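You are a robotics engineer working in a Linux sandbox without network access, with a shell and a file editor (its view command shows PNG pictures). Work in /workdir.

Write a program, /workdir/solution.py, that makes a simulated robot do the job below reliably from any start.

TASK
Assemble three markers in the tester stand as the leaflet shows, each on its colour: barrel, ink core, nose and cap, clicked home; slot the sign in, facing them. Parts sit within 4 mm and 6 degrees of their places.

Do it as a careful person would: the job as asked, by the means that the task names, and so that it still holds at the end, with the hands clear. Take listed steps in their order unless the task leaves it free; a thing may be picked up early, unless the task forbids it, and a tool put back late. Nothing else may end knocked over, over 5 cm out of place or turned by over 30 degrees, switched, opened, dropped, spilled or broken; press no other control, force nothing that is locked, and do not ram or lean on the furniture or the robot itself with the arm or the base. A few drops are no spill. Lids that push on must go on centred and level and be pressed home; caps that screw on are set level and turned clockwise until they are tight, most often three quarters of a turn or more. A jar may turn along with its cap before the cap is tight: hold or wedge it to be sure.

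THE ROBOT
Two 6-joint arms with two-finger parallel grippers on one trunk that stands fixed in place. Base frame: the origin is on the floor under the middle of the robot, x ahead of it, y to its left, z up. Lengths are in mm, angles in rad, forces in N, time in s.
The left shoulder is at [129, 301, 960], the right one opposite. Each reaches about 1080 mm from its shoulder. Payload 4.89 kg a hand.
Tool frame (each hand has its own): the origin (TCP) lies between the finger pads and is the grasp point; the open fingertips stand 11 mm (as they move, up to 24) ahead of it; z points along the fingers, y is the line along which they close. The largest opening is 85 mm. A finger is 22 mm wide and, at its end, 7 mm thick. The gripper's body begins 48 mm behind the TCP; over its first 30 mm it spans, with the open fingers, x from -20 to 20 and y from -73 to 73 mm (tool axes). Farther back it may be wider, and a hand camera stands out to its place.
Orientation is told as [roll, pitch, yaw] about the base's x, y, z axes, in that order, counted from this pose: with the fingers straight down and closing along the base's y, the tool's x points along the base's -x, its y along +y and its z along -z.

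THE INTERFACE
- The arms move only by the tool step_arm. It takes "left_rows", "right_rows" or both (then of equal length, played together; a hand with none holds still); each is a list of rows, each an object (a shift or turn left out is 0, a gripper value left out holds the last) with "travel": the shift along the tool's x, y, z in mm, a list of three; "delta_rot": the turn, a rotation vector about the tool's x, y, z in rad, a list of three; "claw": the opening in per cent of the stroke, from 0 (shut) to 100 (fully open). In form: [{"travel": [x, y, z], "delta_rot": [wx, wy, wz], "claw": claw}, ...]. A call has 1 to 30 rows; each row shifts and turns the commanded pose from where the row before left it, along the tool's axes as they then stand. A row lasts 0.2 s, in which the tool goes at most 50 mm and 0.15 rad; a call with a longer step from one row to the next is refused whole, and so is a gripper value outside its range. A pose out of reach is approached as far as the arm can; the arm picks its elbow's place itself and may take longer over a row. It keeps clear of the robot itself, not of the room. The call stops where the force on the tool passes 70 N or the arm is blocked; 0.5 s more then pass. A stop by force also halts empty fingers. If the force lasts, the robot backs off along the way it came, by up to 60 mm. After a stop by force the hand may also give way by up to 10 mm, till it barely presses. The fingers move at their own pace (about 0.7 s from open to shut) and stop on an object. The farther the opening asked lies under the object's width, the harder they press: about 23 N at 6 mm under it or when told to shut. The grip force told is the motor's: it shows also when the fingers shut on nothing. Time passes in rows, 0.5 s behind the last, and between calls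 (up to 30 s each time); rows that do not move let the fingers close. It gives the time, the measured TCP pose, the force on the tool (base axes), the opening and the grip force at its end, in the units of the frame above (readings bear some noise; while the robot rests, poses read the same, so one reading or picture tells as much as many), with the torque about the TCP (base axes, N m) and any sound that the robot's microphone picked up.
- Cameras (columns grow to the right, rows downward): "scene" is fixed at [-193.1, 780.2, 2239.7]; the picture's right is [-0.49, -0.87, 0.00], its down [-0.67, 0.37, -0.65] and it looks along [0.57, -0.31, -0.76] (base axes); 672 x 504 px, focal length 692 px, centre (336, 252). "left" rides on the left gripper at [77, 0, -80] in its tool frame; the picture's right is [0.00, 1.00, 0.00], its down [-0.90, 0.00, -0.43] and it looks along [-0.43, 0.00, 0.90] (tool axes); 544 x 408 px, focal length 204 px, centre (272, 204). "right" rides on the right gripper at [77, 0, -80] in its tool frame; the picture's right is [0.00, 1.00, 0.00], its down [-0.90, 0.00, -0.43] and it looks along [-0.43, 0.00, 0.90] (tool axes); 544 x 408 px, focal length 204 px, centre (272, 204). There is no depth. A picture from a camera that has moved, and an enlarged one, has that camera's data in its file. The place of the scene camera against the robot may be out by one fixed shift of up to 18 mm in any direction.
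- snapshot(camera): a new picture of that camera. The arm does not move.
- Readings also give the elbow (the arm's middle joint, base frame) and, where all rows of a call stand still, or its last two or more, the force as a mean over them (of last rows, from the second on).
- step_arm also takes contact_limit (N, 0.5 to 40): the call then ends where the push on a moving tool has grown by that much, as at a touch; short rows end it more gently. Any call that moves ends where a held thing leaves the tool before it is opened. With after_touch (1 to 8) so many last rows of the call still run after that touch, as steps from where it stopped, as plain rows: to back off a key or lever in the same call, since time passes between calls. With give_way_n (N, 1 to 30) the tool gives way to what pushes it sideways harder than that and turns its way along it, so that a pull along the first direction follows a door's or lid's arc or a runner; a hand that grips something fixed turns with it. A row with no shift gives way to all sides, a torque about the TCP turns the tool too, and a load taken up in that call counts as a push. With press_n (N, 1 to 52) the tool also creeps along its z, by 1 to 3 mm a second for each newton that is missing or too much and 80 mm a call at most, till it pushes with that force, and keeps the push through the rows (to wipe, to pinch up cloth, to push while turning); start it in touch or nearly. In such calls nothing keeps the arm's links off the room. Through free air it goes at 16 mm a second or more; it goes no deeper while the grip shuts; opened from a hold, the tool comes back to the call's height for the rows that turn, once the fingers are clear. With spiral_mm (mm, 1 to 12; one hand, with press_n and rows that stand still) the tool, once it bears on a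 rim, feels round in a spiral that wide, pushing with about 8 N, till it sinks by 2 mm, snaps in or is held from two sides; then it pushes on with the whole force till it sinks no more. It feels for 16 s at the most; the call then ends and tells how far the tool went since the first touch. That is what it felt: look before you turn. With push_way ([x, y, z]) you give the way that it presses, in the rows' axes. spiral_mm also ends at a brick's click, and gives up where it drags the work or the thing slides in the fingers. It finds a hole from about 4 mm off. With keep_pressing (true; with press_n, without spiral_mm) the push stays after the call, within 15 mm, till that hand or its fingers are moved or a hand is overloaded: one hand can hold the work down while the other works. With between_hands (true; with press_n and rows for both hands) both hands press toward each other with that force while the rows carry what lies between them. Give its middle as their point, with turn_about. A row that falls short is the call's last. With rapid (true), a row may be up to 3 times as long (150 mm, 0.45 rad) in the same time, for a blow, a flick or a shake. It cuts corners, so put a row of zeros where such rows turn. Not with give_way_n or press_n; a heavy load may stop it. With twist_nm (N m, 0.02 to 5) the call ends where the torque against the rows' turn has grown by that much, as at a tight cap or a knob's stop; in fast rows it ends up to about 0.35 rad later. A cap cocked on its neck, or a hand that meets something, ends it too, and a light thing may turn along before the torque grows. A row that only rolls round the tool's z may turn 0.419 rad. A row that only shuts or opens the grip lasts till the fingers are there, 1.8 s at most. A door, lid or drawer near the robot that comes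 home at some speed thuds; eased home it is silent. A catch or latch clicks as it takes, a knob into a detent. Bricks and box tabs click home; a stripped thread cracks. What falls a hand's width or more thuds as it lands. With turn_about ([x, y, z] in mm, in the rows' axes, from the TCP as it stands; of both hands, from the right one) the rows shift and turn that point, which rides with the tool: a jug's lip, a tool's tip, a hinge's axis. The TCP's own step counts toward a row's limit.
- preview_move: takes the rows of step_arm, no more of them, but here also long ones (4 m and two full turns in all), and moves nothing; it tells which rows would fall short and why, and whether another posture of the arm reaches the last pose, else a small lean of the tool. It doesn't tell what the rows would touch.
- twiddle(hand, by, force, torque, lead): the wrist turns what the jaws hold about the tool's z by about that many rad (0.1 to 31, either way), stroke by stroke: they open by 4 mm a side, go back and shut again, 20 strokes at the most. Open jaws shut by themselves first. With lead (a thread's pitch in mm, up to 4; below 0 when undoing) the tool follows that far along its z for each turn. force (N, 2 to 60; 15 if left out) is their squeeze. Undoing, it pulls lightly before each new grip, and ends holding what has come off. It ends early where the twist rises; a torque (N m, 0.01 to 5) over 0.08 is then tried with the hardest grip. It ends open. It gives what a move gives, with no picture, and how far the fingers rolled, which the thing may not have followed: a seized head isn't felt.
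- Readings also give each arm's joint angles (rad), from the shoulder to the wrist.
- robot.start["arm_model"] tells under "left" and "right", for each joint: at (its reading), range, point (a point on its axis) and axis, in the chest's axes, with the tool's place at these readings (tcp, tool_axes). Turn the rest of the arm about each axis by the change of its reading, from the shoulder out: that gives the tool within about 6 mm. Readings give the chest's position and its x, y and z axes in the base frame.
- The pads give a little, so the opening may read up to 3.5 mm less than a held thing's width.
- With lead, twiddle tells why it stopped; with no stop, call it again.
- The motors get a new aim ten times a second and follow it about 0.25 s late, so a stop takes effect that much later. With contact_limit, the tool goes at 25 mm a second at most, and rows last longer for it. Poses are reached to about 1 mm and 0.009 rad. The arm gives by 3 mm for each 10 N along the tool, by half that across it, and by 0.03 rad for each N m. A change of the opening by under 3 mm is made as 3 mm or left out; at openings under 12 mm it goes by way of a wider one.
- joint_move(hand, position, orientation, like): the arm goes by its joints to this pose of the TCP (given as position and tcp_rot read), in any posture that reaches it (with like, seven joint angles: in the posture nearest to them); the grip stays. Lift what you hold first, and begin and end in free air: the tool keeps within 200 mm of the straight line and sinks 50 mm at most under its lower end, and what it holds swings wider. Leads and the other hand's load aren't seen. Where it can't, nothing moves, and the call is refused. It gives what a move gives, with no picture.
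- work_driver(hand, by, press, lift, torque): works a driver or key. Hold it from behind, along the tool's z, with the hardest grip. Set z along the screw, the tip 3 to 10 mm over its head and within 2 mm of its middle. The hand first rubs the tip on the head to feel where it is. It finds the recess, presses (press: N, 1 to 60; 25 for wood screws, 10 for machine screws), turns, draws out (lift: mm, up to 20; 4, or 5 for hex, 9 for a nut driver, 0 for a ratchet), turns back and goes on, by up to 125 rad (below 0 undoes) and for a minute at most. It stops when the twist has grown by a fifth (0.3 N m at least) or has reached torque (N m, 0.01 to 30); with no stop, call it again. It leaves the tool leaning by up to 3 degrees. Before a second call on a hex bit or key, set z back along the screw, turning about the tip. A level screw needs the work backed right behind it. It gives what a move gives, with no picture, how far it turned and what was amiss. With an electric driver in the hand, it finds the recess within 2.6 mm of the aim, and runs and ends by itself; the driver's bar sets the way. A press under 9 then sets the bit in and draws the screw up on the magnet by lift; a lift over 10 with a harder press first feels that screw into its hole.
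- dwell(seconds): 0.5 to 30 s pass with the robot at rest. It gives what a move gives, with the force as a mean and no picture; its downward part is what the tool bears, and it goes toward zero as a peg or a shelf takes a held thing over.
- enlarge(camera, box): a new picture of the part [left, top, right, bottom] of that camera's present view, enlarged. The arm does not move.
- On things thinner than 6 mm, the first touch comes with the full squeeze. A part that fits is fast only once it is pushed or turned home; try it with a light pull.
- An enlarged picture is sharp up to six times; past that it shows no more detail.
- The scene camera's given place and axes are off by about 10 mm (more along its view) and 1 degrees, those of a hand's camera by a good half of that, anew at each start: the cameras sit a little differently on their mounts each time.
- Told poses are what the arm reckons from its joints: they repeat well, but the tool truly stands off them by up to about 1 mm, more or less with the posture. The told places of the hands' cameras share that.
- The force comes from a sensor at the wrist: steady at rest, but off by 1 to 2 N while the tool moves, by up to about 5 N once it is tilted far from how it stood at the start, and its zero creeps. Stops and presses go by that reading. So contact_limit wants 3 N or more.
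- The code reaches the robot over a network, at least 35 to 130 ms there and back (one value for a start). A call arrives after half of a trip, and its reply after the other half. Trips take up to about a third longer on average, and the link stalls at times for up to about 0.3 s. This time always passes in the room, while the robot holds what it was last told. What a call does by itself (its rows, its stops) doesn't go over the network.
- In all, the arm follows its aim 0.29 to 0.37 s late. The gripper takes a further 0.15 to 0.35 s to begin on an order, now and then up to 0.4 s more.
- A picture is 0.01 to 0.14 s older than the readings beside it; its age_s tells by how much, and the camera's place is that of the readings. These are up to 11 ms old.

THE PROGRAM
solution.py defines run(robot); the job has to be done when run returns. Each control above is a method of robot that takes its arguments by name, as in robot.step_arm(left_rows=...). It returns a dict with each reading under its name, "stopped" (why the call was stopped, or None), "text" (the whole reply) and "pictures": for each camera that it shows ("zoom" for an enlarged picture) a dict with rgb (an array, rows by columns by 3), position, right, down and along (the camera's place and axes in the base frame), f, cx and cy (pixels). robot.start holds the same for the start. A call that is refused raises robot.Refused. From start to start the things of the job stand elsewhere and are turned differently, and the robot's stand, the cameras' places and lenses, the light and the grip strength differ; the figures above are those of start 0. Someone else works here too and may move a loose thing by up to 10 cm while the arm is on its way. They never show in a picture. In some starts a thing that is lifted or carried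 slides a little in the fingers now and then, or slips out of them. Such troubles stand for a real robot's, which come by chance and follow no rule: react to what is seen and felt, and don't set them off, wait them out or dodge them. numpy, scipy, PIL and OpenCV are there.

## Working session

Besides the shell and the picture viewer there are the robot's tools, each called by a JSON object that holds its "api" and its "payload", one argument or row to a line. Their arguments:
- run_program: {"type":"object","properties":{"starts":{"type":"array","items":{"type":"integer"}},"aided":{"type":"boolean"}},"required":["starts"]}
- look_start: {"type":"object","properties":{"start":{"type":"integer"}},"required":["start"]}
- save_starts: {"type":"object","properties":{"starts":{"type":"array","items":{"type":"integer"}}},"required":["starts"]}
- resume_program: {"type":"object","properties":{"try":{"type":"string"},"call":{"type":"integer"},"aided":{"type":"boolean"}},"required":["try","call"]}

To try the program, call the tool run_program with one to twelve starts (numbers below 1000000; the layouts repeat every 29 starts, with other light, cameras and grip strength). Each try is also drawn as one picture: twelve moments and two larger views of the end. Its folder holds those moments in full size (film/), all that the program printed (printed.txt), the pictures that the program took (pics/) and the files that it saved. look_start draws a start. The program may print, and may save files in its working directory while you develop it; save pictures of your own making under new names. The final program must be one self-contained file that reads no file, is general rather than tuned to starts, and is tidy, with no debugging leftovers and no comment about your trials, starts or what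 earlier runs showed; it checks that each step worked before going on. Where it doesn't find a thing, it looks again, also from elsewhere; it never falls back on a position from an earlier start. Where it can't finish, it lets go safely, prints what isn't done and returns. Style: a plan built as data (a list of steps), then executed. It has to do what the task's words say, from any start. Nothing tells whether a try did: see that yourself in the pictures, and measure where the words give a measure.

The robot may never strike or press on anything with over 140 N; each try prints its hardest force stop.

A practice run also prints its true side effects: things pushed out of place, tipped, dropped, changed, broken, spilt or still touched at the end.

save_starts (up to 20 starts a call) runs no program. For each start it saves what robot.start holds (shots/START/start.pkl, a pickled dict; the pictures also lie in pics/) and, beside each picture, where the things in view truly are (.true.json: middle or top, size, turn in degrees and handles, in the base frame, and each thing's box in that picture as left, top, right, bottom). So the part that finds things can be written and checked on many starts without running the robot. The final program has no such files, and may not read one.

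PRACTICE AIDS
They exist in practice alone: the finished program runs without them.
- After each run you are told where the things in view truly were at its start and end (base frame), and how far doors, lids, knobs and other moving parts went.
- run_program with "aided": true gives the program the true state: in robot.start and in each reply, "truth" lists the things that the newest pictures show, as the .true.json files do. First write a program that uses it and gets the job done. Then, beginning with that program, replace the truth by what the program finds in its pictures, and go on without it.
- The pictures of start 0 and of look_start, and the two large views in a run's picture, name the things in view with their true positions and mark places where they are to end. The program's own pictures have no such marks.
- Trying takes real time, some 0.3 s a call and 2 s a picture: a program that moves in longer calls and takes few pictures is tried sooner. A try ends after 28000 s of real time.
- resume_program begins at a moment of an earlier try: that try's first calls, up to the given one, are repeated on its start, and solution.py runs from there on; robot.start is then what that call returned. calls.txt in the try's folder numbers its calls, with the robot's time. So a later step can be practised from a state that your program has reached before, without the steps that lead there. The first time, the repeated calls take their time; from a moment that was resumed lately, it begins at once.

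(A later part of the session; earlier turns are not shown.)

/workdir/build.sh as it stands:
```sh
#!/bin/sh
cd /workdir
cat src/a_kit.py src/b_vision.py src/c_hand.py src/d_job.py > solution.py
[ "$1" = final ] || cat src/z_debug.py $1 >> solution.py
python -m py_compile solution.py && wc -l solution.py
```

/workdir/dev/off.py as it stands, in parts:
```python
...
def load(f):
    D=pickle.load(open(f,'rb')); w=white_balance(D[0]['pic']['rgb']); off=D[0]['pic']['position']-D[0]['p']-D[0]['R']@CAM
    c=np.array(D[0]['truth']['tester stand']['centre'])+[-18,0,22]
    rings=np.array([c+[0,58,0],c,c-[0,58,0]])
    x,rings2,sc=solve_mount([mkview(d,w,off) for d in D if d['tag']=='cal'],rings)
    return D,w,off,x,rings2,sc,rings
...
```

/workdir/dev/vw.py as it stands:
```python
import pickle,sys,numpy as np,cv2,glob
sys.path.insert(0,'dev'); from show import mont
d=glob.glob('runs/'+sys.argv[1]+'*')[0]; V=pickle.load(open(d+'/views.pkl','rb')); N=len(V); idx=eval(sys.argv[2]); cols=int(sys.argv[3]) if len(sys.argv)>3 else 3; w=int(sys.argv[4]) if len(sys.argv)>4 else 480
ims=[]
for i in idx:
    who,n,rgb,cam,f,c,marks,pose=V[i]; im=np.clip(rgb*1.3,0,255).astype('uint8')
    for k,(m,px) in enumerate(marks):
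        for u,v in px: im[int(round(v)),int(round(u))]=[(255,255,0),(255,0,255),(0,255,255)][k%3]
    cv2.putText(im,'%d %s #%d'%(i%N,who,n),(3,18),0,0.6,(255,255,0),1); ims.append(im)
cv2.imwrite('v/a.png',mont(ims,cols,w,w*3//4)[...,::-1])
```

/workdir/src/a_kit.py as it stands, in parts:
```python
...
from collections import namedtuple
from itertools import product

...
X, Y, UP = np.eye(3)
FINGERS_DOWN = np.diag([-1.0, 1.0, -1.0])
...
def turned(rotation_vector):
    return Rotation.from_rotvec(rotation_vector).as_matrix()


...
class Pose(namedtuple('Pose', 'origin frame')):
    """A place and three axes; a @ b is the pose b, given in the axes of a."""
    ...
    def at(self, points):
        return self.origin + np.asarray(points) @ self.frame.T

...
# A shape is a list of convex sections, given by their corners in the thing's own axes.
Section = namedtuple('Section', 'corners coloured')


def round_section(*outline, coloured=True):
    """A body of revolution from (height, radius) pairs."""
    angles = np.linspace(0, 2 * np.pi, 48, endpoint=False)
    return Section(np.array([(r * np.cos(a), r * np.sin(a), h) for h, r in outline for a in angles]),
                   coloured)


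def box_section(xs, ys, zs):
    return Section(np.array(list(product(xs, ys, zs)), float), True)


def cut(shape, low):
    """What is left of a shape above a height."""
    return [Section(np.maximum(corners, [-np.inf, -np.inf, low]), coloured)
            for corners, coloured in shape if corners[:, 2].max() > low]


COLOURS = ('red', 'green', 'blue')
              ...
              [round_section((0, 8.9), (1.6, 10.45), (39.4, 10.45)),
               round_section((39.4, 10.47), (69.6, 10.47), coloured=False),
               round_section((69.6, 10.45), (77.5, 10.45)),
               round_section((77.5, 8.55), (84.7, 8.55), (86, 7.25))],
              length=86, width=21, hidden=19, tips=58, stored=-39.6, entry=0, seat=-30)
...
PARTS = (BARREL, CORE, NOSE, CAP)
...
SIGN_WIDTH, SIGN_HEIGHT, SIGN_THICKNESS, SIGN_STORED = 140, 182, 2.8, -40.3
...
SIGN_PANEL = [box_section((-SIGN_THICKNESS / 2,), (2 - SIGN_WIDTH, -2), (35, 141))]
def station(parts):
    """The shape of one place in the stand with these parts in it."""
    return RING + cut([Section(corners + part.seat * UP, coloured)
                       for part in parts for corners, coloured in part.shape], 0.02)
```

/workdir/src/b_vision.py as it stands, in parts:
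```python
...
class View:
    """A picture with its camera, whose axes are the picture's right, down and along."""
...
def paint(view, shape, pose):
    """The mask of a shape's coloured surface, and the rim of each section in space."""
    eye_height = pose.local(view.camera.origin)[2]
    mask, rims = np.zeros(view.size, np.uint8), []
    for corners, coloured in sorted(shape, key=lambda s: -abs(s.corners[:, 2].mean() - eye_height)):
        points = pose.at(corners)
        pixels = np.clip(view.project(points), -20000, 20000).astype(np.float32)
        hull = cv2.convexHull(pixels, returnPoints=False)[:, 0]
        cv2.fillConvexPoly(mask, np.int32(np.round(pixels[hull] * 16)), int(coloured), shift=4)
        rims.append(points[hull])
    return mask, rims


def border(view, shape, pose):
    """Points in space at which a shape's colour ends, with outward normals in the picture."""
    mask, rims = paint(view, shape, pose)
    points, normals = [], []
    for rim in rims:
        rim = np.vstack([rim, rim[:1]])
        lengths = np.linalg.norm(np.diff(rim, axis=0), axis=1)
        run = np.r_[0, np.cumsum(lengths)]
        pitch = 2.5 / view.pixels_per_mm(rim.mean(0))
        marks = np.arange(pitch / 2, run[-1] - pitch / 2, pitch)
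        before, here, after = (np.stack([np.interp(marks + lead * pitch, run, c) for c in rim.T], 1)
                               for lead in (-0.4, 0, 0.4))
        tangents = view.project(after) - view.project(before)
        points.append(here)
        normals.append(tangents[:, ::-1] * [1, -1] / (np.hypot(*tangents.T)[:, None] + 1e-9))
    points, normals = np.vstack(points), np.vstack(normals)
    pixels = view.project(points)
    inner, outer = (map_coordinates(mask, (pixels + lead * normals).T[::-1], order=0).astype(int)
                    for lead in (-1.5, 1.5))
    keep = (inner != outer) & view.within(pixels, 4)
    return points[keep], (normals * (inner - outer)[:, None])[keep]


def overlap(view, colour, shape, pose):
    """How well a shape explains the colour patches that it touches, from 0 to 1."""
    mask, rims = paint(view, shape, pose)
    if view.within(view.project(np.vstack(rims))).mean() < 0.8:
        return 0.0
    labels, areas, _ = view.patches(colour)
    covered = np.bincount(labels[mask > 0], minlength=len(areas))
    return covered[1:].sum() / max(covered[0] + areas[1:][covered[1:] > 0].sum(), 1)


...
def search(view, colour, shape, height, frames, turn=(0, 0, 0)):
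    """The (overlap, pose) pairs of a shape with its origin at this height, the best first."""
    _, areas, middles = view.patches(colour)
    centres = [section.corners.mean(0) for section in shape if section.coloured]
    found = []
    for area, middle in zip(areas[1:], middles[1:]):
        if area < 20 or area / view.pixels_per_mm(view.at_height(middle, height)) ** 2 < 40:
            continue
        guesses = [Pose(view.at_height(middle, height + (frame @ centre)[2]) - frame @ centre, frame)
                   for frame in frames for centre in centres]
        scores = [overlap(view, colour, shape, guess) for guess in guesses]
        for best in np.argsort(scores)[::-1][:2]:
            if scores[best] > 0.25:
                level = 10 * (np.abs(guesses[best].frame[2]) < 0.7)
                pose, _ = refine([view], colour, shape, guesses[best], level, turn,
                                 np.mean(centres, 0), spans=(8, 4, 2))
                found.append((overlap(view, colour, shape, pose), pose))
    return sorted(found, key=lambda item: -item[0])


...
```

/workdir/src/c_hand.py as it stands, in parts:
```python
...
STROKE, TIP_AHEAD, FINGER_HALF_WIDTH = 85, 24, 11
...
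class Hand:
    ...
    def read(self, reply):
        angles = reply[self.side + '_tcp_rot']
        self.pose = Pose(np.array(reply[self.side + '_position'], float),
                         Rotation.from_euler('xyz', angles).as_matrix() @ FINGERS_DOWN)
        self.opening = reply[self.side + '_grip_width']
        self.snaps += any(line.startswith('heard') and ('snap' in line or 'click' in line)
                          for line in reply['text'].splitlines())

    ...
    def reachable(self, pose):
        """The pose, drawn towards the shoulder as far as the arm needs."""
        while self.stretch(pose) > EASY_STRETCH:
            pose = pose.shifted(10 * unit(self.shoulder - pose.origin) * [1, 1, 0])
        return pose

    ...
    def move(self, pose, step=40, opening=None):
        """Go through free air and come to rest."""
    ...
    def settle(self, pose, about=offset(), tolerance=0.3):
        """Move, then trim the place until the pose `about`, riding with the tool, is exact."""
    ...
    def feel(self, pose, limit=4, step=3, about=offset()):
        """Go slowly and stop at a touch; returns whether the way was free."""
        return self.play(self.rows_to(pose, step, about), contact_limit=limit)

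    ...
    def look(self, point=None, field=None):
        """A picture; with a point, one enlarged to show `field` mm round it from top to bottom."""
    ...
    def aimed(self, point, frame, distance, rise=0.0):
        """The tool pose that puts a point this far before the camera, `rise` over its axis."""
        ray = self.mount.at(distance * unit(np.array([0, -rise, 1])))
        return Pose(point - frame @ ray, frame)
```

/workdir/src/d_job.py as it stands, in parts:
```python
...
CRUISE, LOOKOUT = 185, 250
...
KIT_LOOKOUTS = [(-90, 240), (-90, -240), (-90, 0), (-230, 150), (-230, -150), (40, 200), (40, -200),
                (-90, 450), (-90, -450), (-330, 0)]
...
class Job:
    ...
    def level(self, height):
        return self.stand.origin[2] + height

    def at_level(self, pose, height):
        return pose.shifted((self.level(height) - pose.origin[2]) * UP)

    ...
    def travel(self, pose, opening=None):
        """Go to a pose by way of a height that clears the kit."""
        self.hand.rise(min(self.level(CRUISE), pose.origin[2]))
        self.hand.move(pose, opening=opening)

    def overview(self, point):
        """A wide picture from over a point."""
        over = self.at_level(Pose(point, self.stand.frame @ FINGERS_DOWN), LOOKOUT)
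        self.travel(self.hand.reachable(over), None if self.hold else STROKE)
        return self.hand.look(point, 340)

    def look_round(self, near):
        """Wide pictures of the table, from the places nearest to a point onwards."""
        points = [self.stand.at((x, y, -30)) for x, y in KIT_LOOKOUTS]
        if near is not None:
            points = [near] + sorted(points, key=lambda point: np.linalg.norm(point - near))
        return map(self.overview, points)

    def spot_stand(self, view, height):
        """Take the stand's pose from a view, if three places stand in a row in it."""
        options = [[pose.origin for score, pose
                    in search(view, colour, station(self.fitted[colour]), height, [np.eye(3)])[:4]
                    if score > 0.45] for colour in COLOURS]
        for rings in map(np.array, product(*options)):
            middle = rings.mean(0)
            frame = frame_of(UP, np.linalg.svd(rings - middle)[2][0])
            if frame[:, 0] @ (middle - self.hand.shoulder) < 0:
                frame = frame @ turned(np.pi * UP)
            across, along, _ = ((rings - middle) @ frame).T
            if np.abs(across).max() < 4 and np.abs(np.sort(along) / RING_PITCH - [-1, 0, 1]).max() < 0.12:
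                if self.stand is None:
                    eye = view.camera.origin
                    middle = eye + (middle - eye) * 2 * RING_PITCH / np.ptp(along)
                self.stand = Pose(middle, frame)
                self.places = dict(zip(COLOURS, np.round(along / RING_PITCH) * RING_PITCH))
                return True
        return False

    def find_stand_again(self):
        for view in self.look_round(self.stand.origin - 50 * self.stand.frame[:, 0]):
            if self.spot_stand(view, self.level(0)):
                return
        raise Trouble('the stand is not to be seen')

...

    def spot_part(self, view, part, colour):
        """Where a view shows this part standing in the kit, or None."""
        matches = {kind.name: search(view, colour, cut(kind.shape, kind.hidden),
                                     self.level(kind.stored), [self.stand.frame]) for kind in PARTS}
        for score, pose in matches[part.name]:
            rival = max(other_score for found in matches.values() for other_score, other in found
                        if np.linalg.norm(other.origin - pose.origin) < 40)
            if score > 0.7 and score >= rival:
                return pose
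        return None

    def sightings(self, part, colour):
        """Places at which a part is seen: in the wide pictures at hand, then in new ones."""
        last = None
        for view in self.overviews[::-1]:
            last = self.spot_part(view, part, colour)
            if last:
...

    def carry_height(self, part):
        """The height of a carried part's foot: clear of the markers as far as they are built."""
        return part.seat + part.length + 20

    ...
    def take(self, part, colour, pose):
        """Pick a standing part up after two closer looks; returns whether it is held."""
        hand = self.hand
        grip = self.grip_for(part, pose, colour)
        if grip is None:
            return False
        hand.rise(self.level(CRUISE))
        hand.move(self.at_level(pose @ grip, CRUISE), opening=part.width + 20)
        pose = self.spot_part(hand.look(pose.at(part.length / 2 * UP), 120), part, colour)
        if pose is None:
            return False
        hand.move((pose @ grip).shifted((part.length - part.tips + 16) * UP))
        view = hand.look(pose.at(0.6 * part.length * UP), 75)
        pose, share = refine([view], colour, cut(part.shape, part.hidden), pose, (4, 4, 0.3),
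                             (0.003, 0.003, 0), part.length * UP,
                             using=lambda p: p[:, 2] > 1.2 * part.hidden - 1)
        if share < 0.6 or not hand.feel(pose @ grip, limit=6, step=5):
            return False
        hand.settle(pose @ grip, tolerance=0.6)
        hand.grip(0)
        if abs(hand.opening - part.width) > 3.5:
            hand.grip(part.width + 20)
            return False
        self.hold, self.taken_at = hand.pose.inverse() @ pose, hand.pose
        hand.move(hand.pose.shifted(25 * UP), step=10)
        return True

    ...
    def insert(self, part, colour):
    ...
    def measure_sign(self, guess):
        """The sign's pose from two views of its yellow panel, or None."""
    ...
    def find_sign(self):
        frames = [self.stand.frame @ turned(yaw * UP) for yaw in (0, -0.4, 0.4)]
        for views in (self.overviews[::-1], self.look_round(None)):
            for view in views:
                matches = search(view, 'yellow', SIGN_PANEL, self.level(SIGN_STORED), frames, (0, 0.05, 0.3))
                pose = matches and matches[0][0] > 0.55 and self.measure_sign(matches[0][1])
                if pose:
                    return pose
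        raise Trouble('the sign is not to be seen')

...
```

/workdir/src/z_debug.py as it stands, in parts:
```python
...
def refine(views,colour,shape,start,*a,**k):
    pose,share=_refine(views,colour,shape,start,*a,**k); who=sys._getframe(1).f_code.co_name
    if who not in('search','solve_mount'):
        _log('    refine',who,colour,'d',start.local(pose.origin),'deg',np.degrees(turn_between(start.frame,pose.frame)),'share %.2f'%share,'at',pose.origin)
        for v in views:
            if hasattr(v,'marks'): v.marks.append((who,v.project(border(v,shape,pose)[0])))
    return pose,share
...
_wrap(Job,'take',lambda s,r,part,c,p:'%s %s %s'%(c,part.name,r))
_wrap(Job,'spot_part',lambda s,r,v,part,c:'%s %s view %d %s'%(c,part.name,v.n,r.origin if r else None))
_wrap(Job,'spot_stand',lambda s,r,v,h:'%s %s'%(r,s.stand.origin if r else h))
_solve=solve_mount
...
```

View /workdir/v/a.png

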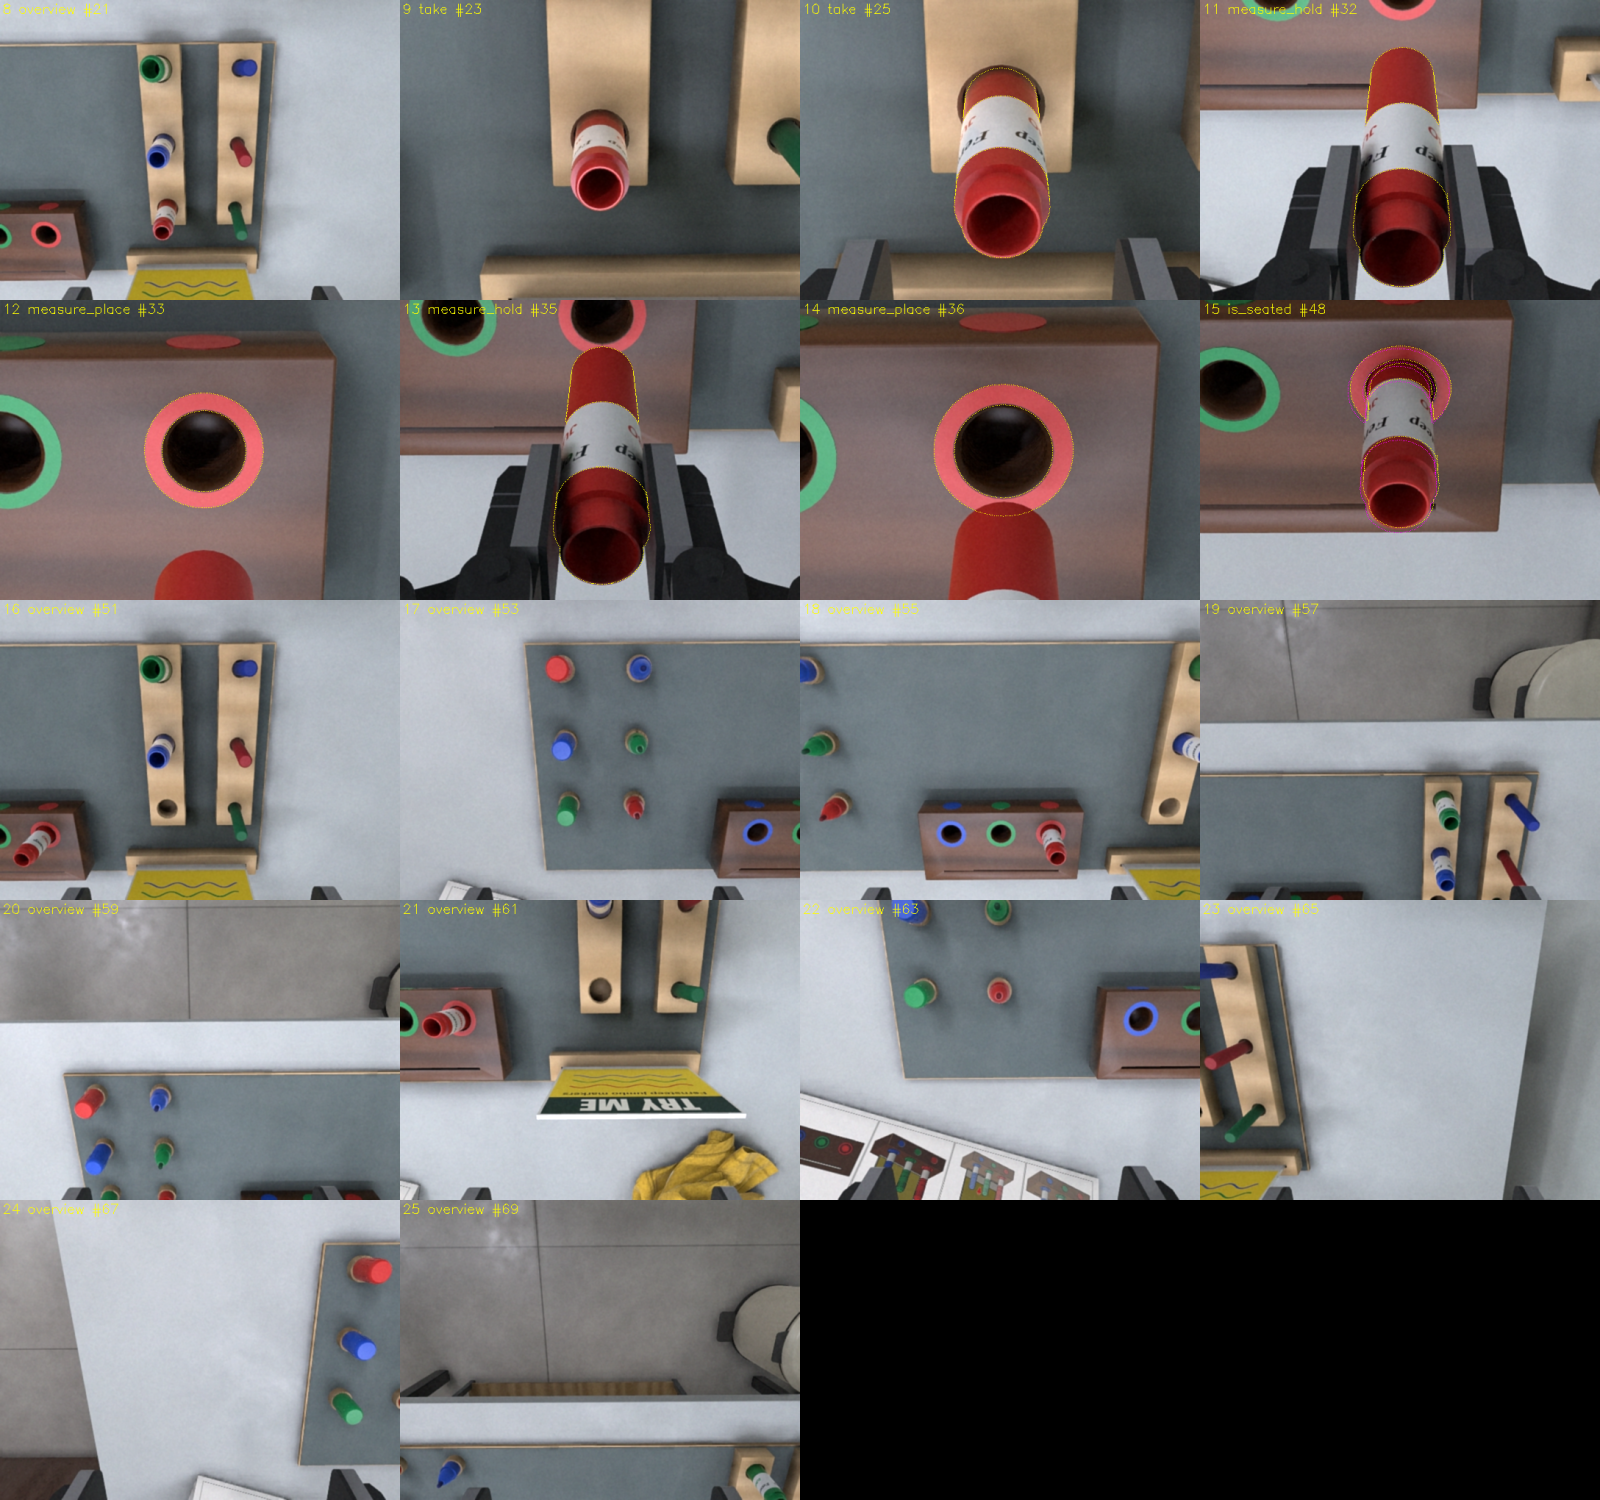

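```bash
cd /workdir && python - <<'E'
s=open('src/a_kit.py').read()
s=s.replace("""Section = namedtuple('Section', 'corners coloured')


def round_section(*outline, coloured=True):""","""Section = namedtuple('Section', 'corners surface')
PLAIN, COLOURED, SHADED = range(3)


def round_section(*outline, surface=COLOURED):""")
s=s.replace("""for a in angles]),
                   coloured)""","""for a in angles]),
                   surface)""").replace("float), True)","float), COLOURED)").replace("coloured=False","surface=PLAIN")
s=s.replace("low]), coloured)","low]), surface)").replace("for corners, coloured in","for corners, surface in").replace("* UP, coloured)","* UP, surface)")
s=s.replace("(84.7, 8.55), (86, 7.25))],","(84.7, 8.55), (86, 7.25)),\n               round_section((86, 6.5), surface=SHADED)],")
open('src/a_kit.py','w').write(s)
s=open('src/b_vision.py').read()
s=s.replace("for corners, coloured in","for corners, surface in").replace("int(coloured)","surface").replace("if section.coloured]","if section.surface == COLOURED]")
s=s.replace("keep = (inner != outer) &","keep = (inner + outer == COLOURED) &")
s=s.replace("""    covered = np.bincount(labels[mask > 0], minlength=len(areas))
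    return covered[1:].sum() / max(covered[0] + areas[1:][covered[1:] > 0].sum(), 1)""","""    covered, shaded = (np.bincount(labels[mask == surface], minlength=len(areas))
                       for surface in (COLOURED, SHADED))
    return covered[1:].sum() / max(covered[0] + (areas - shaded)[1:][covered[1:] > 0].sum(), 1)""")
s=s.replace('"""The mask of a shape\'s coloured surface, and','"""The mask of a shape\'s surfaces, and')
open('src/b_vision.py','w').write(s)
E
cat > dev/off2.py <<'E'
import pickle,glob,sys,time
for f in ('a_kit','b_vision','c_hand','d_job'): exec(open('src/%s.py'%f).read())
sys.path.insert(0,'dev'); from show import mont
np.set_printoptions(precision=2, suppress=True, linewidth=170)
def views(run):
    d=glob.glob('runs/'+run+'*')[0]; out=[]
    for who,n,rgb,cam,f,c,marks,pose in pickle.load(open(d+'/views.pkl','rb')):
        v=View(rgb.astype(np.float32),Pose(*cam),f,c); v.who=who; v.tool=Pose(*pose); out.append(v)
    return out
E
cat > dev/t7.py <<'E'
exec(open('dev/off2.py').read())
V=views('012')
for i in (8,17,18,19,20,22,23):
  for col in COLOURS:
    t=time.time()
    print(i,col,[(P.name,[(round(s,2),tuple(p.origin[:2].round().astype(int).tolist())) for s,p in search(V[i],col,cut(P.shape,P.hidden),794.3+P.stored,[np.eye(3)])[:3:2]]) for P in PARTS].__repr__().replace('np.float64',''),'%.1f'%(time.time()-t))
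E
python dev/t7.py
```

```text
8 red [('barrel', [((0.85), (820, 551)), ((0.37), (745, 635))]), ('ink core', [((0.88), (745, 630))]), ('nose', [((0.86), (848, 543)), ((0.57), (760, 638))]), ('cap', [((0.63), (837, 547)), ((0.32), (845, 407))])] 0.1
8 green [('barrel', [((0.78), (670, 550)), ((0.35), (830, 637))]), ('ink core', [((0.87), (820, 630))]), ('nose', [((0.76), (668, 543)), ((0.53), (850, 639))]), ('cap', [((0.88), (670, 545))])] 0.0
8 blue [('barrel', [((0.68), (745, 551)), ((0.37), (674, 631))]), ('ink core', [((0.77), (670, 628))]), ('nose', [((0.83), (759, 541)), ((0.71), (670, 637))]), ('cap', [((0.71), (753, 547))])] 0.0
17 red [('barrel', [((0.78), (671, 74)), ((0.41), (798, 144))]), ('ink core', [((0.62), (671, 72))]), ('nose', [((0.85), (821, 150)), ((0.8), (669, 67))]), ('cap', [((0.94), (671, 70))])] 0.0
17 green [('barrel', [((0.52), (803, 75)), ((0.43), (737, 144))]), ('ink core', [((0.67), (734, 144))]), ('nose', [((0.85), (746, 150)), ((0.66), (831, 68))]), ('cap', [((0.95), (821, 70))])] 0.0
17 blue [('barrel', [((0.67), (738, 74)), ((0.44), (670, 150))]), ('ink core', [((0.71), (671, 146))]), ('nose', [((0.92), (670, 151)), ((0.7), (752, 66))]), ('cap', [((0.92), (746, 70)), ((0.28), (841, 296))])] 0.1
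18 red [('barrel', [((0.6), (849, 409)), ((0.6), (849, 409))]), ('ink core', [((0.44), (807, 168))]), ('nose', [((0.91), (821, 150)), ((0.79), (883, 420))]), ('cap', [((0.64), (871, 416)), ((0.3), (853, 412))])] 0.1
18 green [('barrel', [((0.47), (735, 183)), ((0.34), (823, 350))]), ('ink core', []), ('nose', [((0.91), (746, 150)), ((0.28), (809, 350))]), ('cap', [((0.54), (742, 163))])] 0.0
18 blue [('barrel', [((0.38), (823, 295))]), ('ink core', []), ('nose', [((0.26), (809, 291)), ((0.15), (735, 535))]), ('cap', [((0.31), (853, 289))])] 0.0
19 red [('barrel', []), ('ink core', [((0.73), (746, 630))]), ('nose', [((0.51), (774, 648))]), ('cap', [((0.47), (759, 633))])] 0.0
19 green [('barrel', [((0.79), (670, 550))]), ('ink core', [((0.4), (688, 555))]), ('nose', [((0.88), (697, 559)), ((0.2), (674, 550))]), ('cap', [((0.66), (686, 556))])] 0.0
19 blue [('barrel', [((0.83), (745, 550)), ((0.83), (745, 550))]), ('ink core', [((0.89), (670, 630))]), ('nose', [((0.81), (786, 559)), ((0.49), (698, 656))]), ('cap', [((0.62), (771, 556))])] 0.0
20 red [('barrel', [((0.48), (654, 86))]), ('ink core', [((0.51), (651, 84))]), ('nose', [((0.65), (670, 70))]), ('cap', [((0.96), (671, 70))])] 0.0
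20 green [('barrel', [((0.45), (712, 160))]), ('ink core', [((0.43), (735, 153))]), ('nose', [((0.89), (746, 150))]), ('cap', [((0.52), (732, 155))])] 0.0
20 blue [('barrel', [((0.48), (650, 160)), ((0.44), (720, 86))]), ('ink core', [((0.45), (734, 72))]), ('nose', [((0.9), (671, 150)), ((0.67), (752, 66))]), ('cap', [((0.95), (746, 70))])] 0.0
22 red [('barrel', [((0.43), (817, 152)), ((0.25), (1023, 53))]), ('ink core', [((0.73), (814, 153))]), ('nose', [((0.88), (821, 151)), ((0.4), (1013, -47))]), ('cap', [((0.66), (822, 151))])] 0.1
22 green [('barrel', [((0.63), (816, 80)), ((0.27), (1021, 44))]), ('ink core', [((0.57), (812, 79))]), ('nose', [((0.93), (745, 150)), ((0.68), (824, 63))]), ('cap', [((0.94), (821, 71))])] 0.1
22 blue [('barrel', [(0.0, (748, 82))]), ('ink core', [((0.67), (752, 80))]), ('nose', [((0.74), (744, 63))]), ('cap', [])] 0.0
23 red [('barrel', []), ('ink core', [((0.91), (746, 630))]), ('nose', [((0.51), (761, 596))]), ('cap', [((0.46), (755, 620))])] 0.0
23 green [('barrel', []), ('ink core', [((0.89), (821, 630))]), ('nose', [((0.53), (847, 601))]), ('cap', [((0.47), (838, 618))])] 0.0
23 blue [('barrel', [((0.21), (675, 652))]), ('ink core', []), ('nose', [((0.53), (673, 621))]), ('cap', [(0.0, (666, 622))])] 0.0
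```

```bash
cd /workdir && python - <<'E'
s=open('src/d_job.py').read()
a=s.index("    def overview("); b=s.index("    def spot_stand")
s=s[:a]+'''    def overview(self, point):
        """A wide, slanting picture of a point's surroundings, which is also kept."""
        frame = self.stand.frame @ turned(-0.35 * Y) @ FINGERS_DOWN
        self.travel(self.hand.reachable(self.hand.aimed(point, frame, 380, rise=0.2)),
                    None if self.hold else STROKE)
        self.overviews = [self.hand.look(point, 300)] + self.overviews[:3]
        return self.overviews[0]

    def look_round(self, near=None):
        """Wide pictures of the table, one by one; from a point outwards if one is given."""
        points = [self.stand.at((x, y, -30)) for x, y in KIT_LOOKOUTS]
        if near is not None:
            points = [near] + sorted(points, key=lambda point: np.linalg.norm(point - near))
        return map(self.overview, points)

'''+s[b:]
a=s.index("    def spot_part("); b=s.index("    def carry_height")
s=s[:a]+'''    def spot_part(self, view, part, colour):
        """The places at which a view seems to show this part standing, the likeliest first."""
        matches = {kind.name: search(view, colour, cut(kind.shape, kind.hidden),
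                                     self.level(kind.stored), [self.stand.frame])
                   for kind in PARTS if abs(kind.length - part.length) < 15}
        return [pose for score, pose in matches[part.name]
                if score > 0.65 and not any(
                    rival > score and np.linalg.norm(other.origin - pose.origin) < 35
                    for found in matches.values() for rival, other in found)]

    def sightings(self, part, colour):
        """Places at which a part is seen: in the wide pictures at hand, then in new ones."""
        for view in chain(self.overviews, self.look_round()):
            yield from self.spot_part(view, part, colour)

'''+s[b:]
a=s.index("        hand.move(self.at_level(pose @ grip, CRUISE), opening"); b=s.index("        hand.settle(pose @ grip, tolerance=0.6)")
s=s[:a]+'''        for height, field in ((CRUISE, 100), (part.stored + part.length + TIP_AHEAD + 16, 75)):
            hand.move(self.at_level(pose @ grip, height), opening=part.width + 20)
            view = hand.look(pose.at(0.6 * part.length * UP), field)
            pose, share = refine([view], colour, cut(part.shape, part.hidden), pose, (4, 4, 0.3),
                                 (0.003, 0.003, 0), part.length * UP,
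                                 using=lambda p: p[:, 2] > 1.2 * part.hidden - 1)
            if share < 0.6:
                return False
        if not hand.feel(pose @ grip, limit=6, step=5):
            return False
'''+s[b:]
s=s.replace("""        for views in (self.overviews[::-1], self.look_round(None)):
            for view in views:
                matches = search(view, 'yellow', SIGN_PANEL, self.level(SIGN_STORED), frames, (0, 0.05, 0.3))
                pose = matches and matches[0][0] > 0.55 and self.measure_sign(matches[0][1])
                if pose:
                    return pose
""","""        for view in self.look_round(self.stand.at((50, 200, 20))):
            matches = search(view, 'yellow', SIGN_PANEL, self.level(SIGN_STORED), frames, (0, 0.05, 0.3))
            pose = matches and matches[0][0] > 0.55 and self.measure_sign(matches[0][1])
            if pose:
                return pose
""")
s=s.replace("self.look_round(self.stand.origin - 50 * self.stand.frame[:, 0])","self.look_round(self.stand.origin)")
open('src/d_job.py','w').write(s)
s=open('src/a_kit.py').read().replace("import product","import chain, product"); open('src/a_kit.py','w').write(s)
s=open('src/z_debug.py').read().replace("r.origin if r else None))\n_wrap(Job,'spot_stand'","[p.origin.round().tolist() for p in r]))\n_wrap(Job,'spot_stand'"); open('src/z_debug.py','w').write(s)
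E
./build.sh
```

```text
1019 solution.py
```

{"api": "run_program", "payload": {
  "starts": [5]
}}

```text
start 5: the program ran to its end; ended at 544 s after 377 calls; force stops 0; side effects: none; picture: runs/013_start5/film.png
truly, at the start (base frame, mm): red marker barrel middle [870.0, 450.0, 796.0], turned -90.0 degrees; red ink core middle [795.0, 530.0, 800.0], turned -90.0 degrees; green marker barrel middle [720.0, 450.0, 796.0], turned -90.0 degrees; green ink core middle [870.0, 530.0, 800.0], turned -90.0 degrees; blue marker barrel middle [795.0, 450.0, 796.0], turned -90.0 degrees; blue ink core middle [720.0, 530.0, 800.0], turned -90.0 degrees; tester sign middle [946.0, 477.0, 844.0], turned -90.0 degrees; red marker nose middle [870.0, 50.0, 783.0], turned -90.0 degrees; red jumbo cap middle [720.0, -30.0, 782.0], turned -90.0 degrees; green marker nose middle [795.0, 50.0, 783.0], turned -90.0 degrees; green jumbo cap middle [870.0, -30.0, 782.0], turned -90.0 degrees; blue marker nose middle [720.0, 50.0, 783.0], turned -90.0 degrees; blue jumbo cap middle [795.0, -30.0, 782.0], turned -90.0 degrees; marker kit board middle [835.0, 250.0, 757.0], turned -90.0 degrees
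truly, at the end (base frame, mm): red marker barrel middle [894.0, 309.0, 806.0], turned -90.0 degrees; red ink core middle [893.0, 309.0, 814.0], turned -90.0 degrees; green marker barrel middle [894.0, 250.0, 806.0], turned -90.0 degrees; green ink core middle [894.0, 250.0, 814.0], turned -90.0 degrees; blue marker barrel middle [894.0, 192.0, 806.0], turned -90.0 degrees; blue ink core middle [895.0, 192.0, 814.0], turned -90.0 degrees; tester sign middle [945.0, 251.0, 854.0], turned -90.0 degrees; red marker nose middle [894.0, 309.0, 863.0], turned -90.0 degrees; red jumbo cap middle [894.0, 309.0, 876.0], turned -90.0 degrees; green marker nose middle [894.0, 250.0, 863.0], turned -90.0 degrees; green jumbo cap middle [894.0, 250.0, 876.0], turned -90.0 degrees; blue marker nose middle [894.0, 192.0, 863.0], turned -90.0 degrees; blue jumbo cap middle [894.0, 192.0, 876.0], turned -90.0 degrees; marker kit board middle [835.0, 250.0, 757.0], turned -90.0 degrees; tester stand middle [913.0, 250.0, 771.0], turned -90.0 degrees
All steps done.
```

```bash
cd /workdir && grep -v -E "look|grip|spot_part" runs/013_start5/log.txt | cut -c1-150 | awk 'NR<45 || NR>150' | grep -v "refine take" ; python dev/vw.py 013 "[8,21,25,29]+list(range(N-8,N))" 4 400
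```

```text
   7.2 #4    spot_stand True [891.21 247.41 781.88]
  28.0 #18 mount [ 1.4   7.97 -9.63] [-0.06  0.26  0.24] stand [894.5  250.25 793.8 ] [ 0.    0.   -0.08] scatter 0.26
  39.8 #26    feel True err [ 0.17  0.1  -0.39] F [0.3 0.2 0.4] w 41.2
  41.0 #27    settle err [ 0.17  0.   -0.29] deg [-0.06  0.33  0.2 ] stretch 709
  44.0 #29    take red barrel True
  47.6 #32     refine measure_hold red d [ 0.3  -0.25 -0.57] deg [-0.03 -0.11  0.  ] share 0.85 at [902.62 308.33 869.72]
  47.6 #33     refine measure_place red d [-0.09  0.64 -0.  ] deg [0. 0. 0.] share 1.00 at [894.49 308.89 793.8 ]
  49.2 #35     refine measure_hold red d [ 0.06  0.01 -0.06] deg [-0.   -0.01  0.  ] share 0.87 at [903.11 308.28 828.36]
  49.2 #36     refine measure_place red d [-0.35 -0.55 -0.  ] deg [0. 0. 0.] share 0.84 at [894.13 308.34 793.8 ]
  52.3 #38    settle err [ 0.06  0.24 -0.45] deg [-0.05  0.16  0.18] stretch 750
  55.6 #39    feel False err [-0.1   0.7   1.55] F [ 0.5 -0.1  0.7] w 20.8
  55.6 #39    lower_in barrel True foot -29.9
  59.8 #43     refine is_seated red d [0.19 0.1  0.  ] deg [ 0. -0. -0.] share 0.74 at [894.32 308.44 793.8 ]
  59.8 #43     refine is_seated red d [-0.    0.61 -0.2 ] deg [-0. -0. -0.] share 0.95 at [894.32 309.06 793.6 ]
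  59.8 #43    is_seated red barrel True
  68.0 #49    feel True err [ 0.43 -0.36  0.16] F [-0.1  0.7  0.3] w 41.6
  69.3 #50    settle err [ 0.43 -0.36  0.16] deg [-0.05  0.09 -0.08] stretch 560
  72.4 #52    take green barrel True
  76.7 #55     refine measure_hold green d [ 0.02 -0.13  0.09] deg [-0.21 -0.03  0.  ] share 0.82 at [903.21 249.71 870.93]
  76.7 #56     refine measure_place green d [ 0.55  0.26 -0.  ] deg [ 0.  0. -0.] share 1.00 at [894.6 250.6 793.8]
  78.3 #58     refine measure_hold green d [ 0.15 -0.01 -0.31] deg [-0.1   0.04  0.  ] share 0.84 at [902.59 251.39 829.02]
  78.3 #59     refine measure_place green d [-0.05 -0.18 -0.  ] deg [ 0.  0. -0.] share 0.83 at [894.56 250.42 793.8 ]
  87.6 #66    settle err [ 0.55 -0.11 -0.18] deg [-0.03 -0.23 -0.02] stretch 758
  91.0 #67    feel False err [-0.4   0.5   1.62] F [0.5 1.  0.1] w 20.8
  91.0 #67    lower_in barrel True foot -29.9
  95.6 #71     refine is_seated green d [-0.06 -0.27  0.  ] deg [ 0.  0. -0.] share 0.79 at [894.5  250.15 793.8 ]
  95.6 #71     refine is_seated green d [-0.    0.53 -0.04] deg [-0. -0. -0.] share 1.00 at [894.5  250.68 793.77]
  95.6 #71    is_seated green barrel True
 104.2 #77    feel True err [ 0.21 -0.33 -0.01] F [0.3 0.  0.4] w 41.6
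 105.5 #78    settle err [ 0.21 -0.13  0.09] deg [ 0.05 -0.05 -0.08] stretch 635
 108.3 #80    take blue barrel True
 112.6 #83     refine measure_hold blue d [ 0.29 -0.14 -0.25] deg [ 0.17 -0.07  0.  ] share 0.93 at [903.   192.   869.77]
 112.6 #84     refine measure_place blue d [ 0.04  0.05 -0.  ] deg [ 0. -0. -0.] share 1.00 at [894.51 192.47 793.8 ]
 114.2 #86     refine measure_hold blue d [ 0.05  0.11 -0.12] deg [0.11 0.02 0.  ] share 0.91 at [902.39 193.29 828.85]
 114.2 #87     refine measure_place blue d [ 0.02  0.08 -0.  ] deg [ 0.  0. -0.] share 0.83 at [894.53 192.55 793.8 ]
 123.6 #94    settle err [ 0.25 -0.62 -0.15] deg [ 0.26 -0.01  0.07] stretch 771
 126.9 #95    feel False err [0.   0.   1.85] F [-0.1  0.1  0.1] w 20.8
 126.9 #95    lower_in barrel True foot -29.7
 390.4 #273    feel False err [ 0.2  -0.3   1.92] F [ 0.3 -0.5  1.2] w 22.4
 390.4 #273    lower_in cap True foot 62.4
 393.0 #274    TEXT ['heard: snap']
 393.0 #274    press 20 z 892.8 F [ 0.1 -0.4 18.5] snaps 4
 399.2 #279     refine is_seated red d [ 0.13  0.62 -0.  ] deg [-0. -0. -0.] share 1.00 at [894.68 309.23 793.8 ]
 399.2 #279     refine is_seated red d [-0.   -0.09 -0.6 ] deg [ 0. -0.  0.] share 1.00 at [894.68 309.14 793.2 ]
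 399.2 #279    is_seated red cap True
 408.1 #285    feel True err [-0.02 -0.2   0.22] F [ 0.5 -0.8 -0.2] w 42.4
 409.4 #286    settle err [-0.12 -0.3   0.22] deg [-0.02 -0.1   0.3 ] stretch 766
 412.5 #288    take green cap True
 417.4 #291     refine measure_hold green d [ 0.15 -0.45  0.38] deg [ 0.09 -0.02 -0.  ] share 0.80 at [902.34 250.15 919.69]
 417.4 #292     refine measure_place green d [ 5.1  -0.54 -0.  ] deg [-0.  0. -0.] share 0.26 at [899.57 250.06 793.8 ]
 420.7 #295    spot_stand True [893.97 250.8  793.8 ]
 422.9 #297     refine measure_hold green d [ 0.05 -0.   -0.01] deg [ 0.06 -0.03 -0.  ] share 0.80 at [901.4  251.34 917.67]
 422.9 #298     refine measure_place green d [ 0.48 -0.36 -0.  ] deg [ 0. -0. -0.] share 0.99 at [894.44 250.44 793.8 ]
 422.9 #298     refine measure_place green d [-0.01  0.36  0.01] deg [ 0.03 -0.09  0.  ] share 1.00 at [894.44 250.8  793.81]
 432.3 #305    settle err [0.46 0.22 0.06] deg [-0.08  0.06 -0.22] stretch 703
 435.7 #306    feel False err [-0.5  -0.3   2.26] F [0.5 0.1 1. ] w 22.4
 435.7 #306    lower_in cap True foot 62.8
 438.4 #307    TEXT ['heard: snap']
 438.4 #307    press 20 z 896.1 F [ 0.3 -0.1 21. ] snaps 5
 444.9 #312     refine is_seated green d [ 0.36  0.32 -0.  ] deg [-0. -0.  0.] share 1.00 at [894.81 250.76 793.8 ]
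 444.9 #312     refine is_seated green d [ 0.   -0.04 -0.62] deg [ 0.  0. -0.] share 1.00 at [894.81 250.72 793.18]
 444.9 #312    is_seated green cap True
 448.1 #315    take blue cap False
 455.1 #320    feel True err [-0.38  0.13 -0.3 ] F [ 0.4 -0.4  0.4] w 42.4
 457.6 #322    settle err [-0.08  0.33  0.3 ] deg [-0.28  0.17 -0.22] stretch 757
 460.7 #324    take blue cap True
 465.4 #327     refine measure_hold blue d [-0.17  0.2  -0.03] deg [ 0.03 -0.03 -0.  ] share 0.90 at [902.43 193.38 916.97]
 465.4 #328     refine measure_place blue d [0.18 0.2  0.  ] deg [-0. -0. -0.] share 1.00 at [894.57 192.64 793.8 ]
 465.4 #328     refine measure_place blue d [ 0.2  -0.26  0.07] deg [ 0.17  0.05 -0.  ] share 0.99 at [894.78 192.38 793.87]
 474.6 #335    settle err [-0.57  0.57 -0.7 ] deg [-0.03  0.14  0.12] stretch 785
 477.6 #336    feel True err [0.2  0.2  1.96] F [0.1 0.3 3.8] w 22.4
 477.6 #336    lower_in cap True foot 62.5
 480.3 #337    TEXT ['heard: snap']
 480.3 #337    press 20 z 892.8 F [ 0.4 -0.6 18.4] snaps 6
 486.7 #342     refine is_seated blue d [ 0.29 -0.14 -0.  ] deg [-0. -0.  0.] share 1.00 at [894.86 192.5  793.8 ]
 486.7 #342     refine is_seated blue d [-0.   -0.07 -0.57] deg [ 0. -0.  0.] share 1.00 at [894.86 192.43 793.24]
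 486.7 #342    is_seated blue cap True
 495.5 #349     refine measure_sign yellow d [ 0.02 -0.14 -0.76] deg [0.16 0.08 0.25] share 1.00 at [952.49 548.18 753.05]
 504.8 #352    feel True err [ 0.82 -0.1  -1.08] F [0.4 0.  1.5] w 34.1
 509.8 #356    settle err [ 0.22  0.3  -0.18] deg [-0.25  0.22  0.06] stretch 793
 517.4 #361     refine hover_sign black d [ 0.85  0.12 -0.  ] deg [ 0.  0. -0.] share 1.00 at [946.73 321.22 793.8 ]
 517.4 #361     refine hover_sign white d [0.15 0.   0.  ] deg [-0.  0. -0.] share 0.98 at [936.88 316.97 806.09]
 517.4 #361     refine hover_sign white d [ 0.   -0.72  0.  ] deg [ 0. -0. -0.] share 1.00 at [936.89 316.25 806.09]
 526.5 #368    settle err [0.42 0.75 0.43] deg [ 0.04 -0.06  0.15] stretch 799
 527.9 #369    feel True err [-0.12 -0.2  -0.15] F [ 1.3 -0.3  0.2] w 2.9
 529.0 #370    feel True err [ 0.27 -0.1  -0.05] F [ 0.2 -0.3  0.2] w 2.9
 530.4 #371    feel True err [-0.13 -0.04 -0.08] F [ 0.2 -0.8  0.4] w 2.9
 534.0 #372    feel False err [0.47 0.26 0.62] F [0.1 0.7 1.4] w 3.2
 534.0 #372    lower_sign True foot -30.8
```

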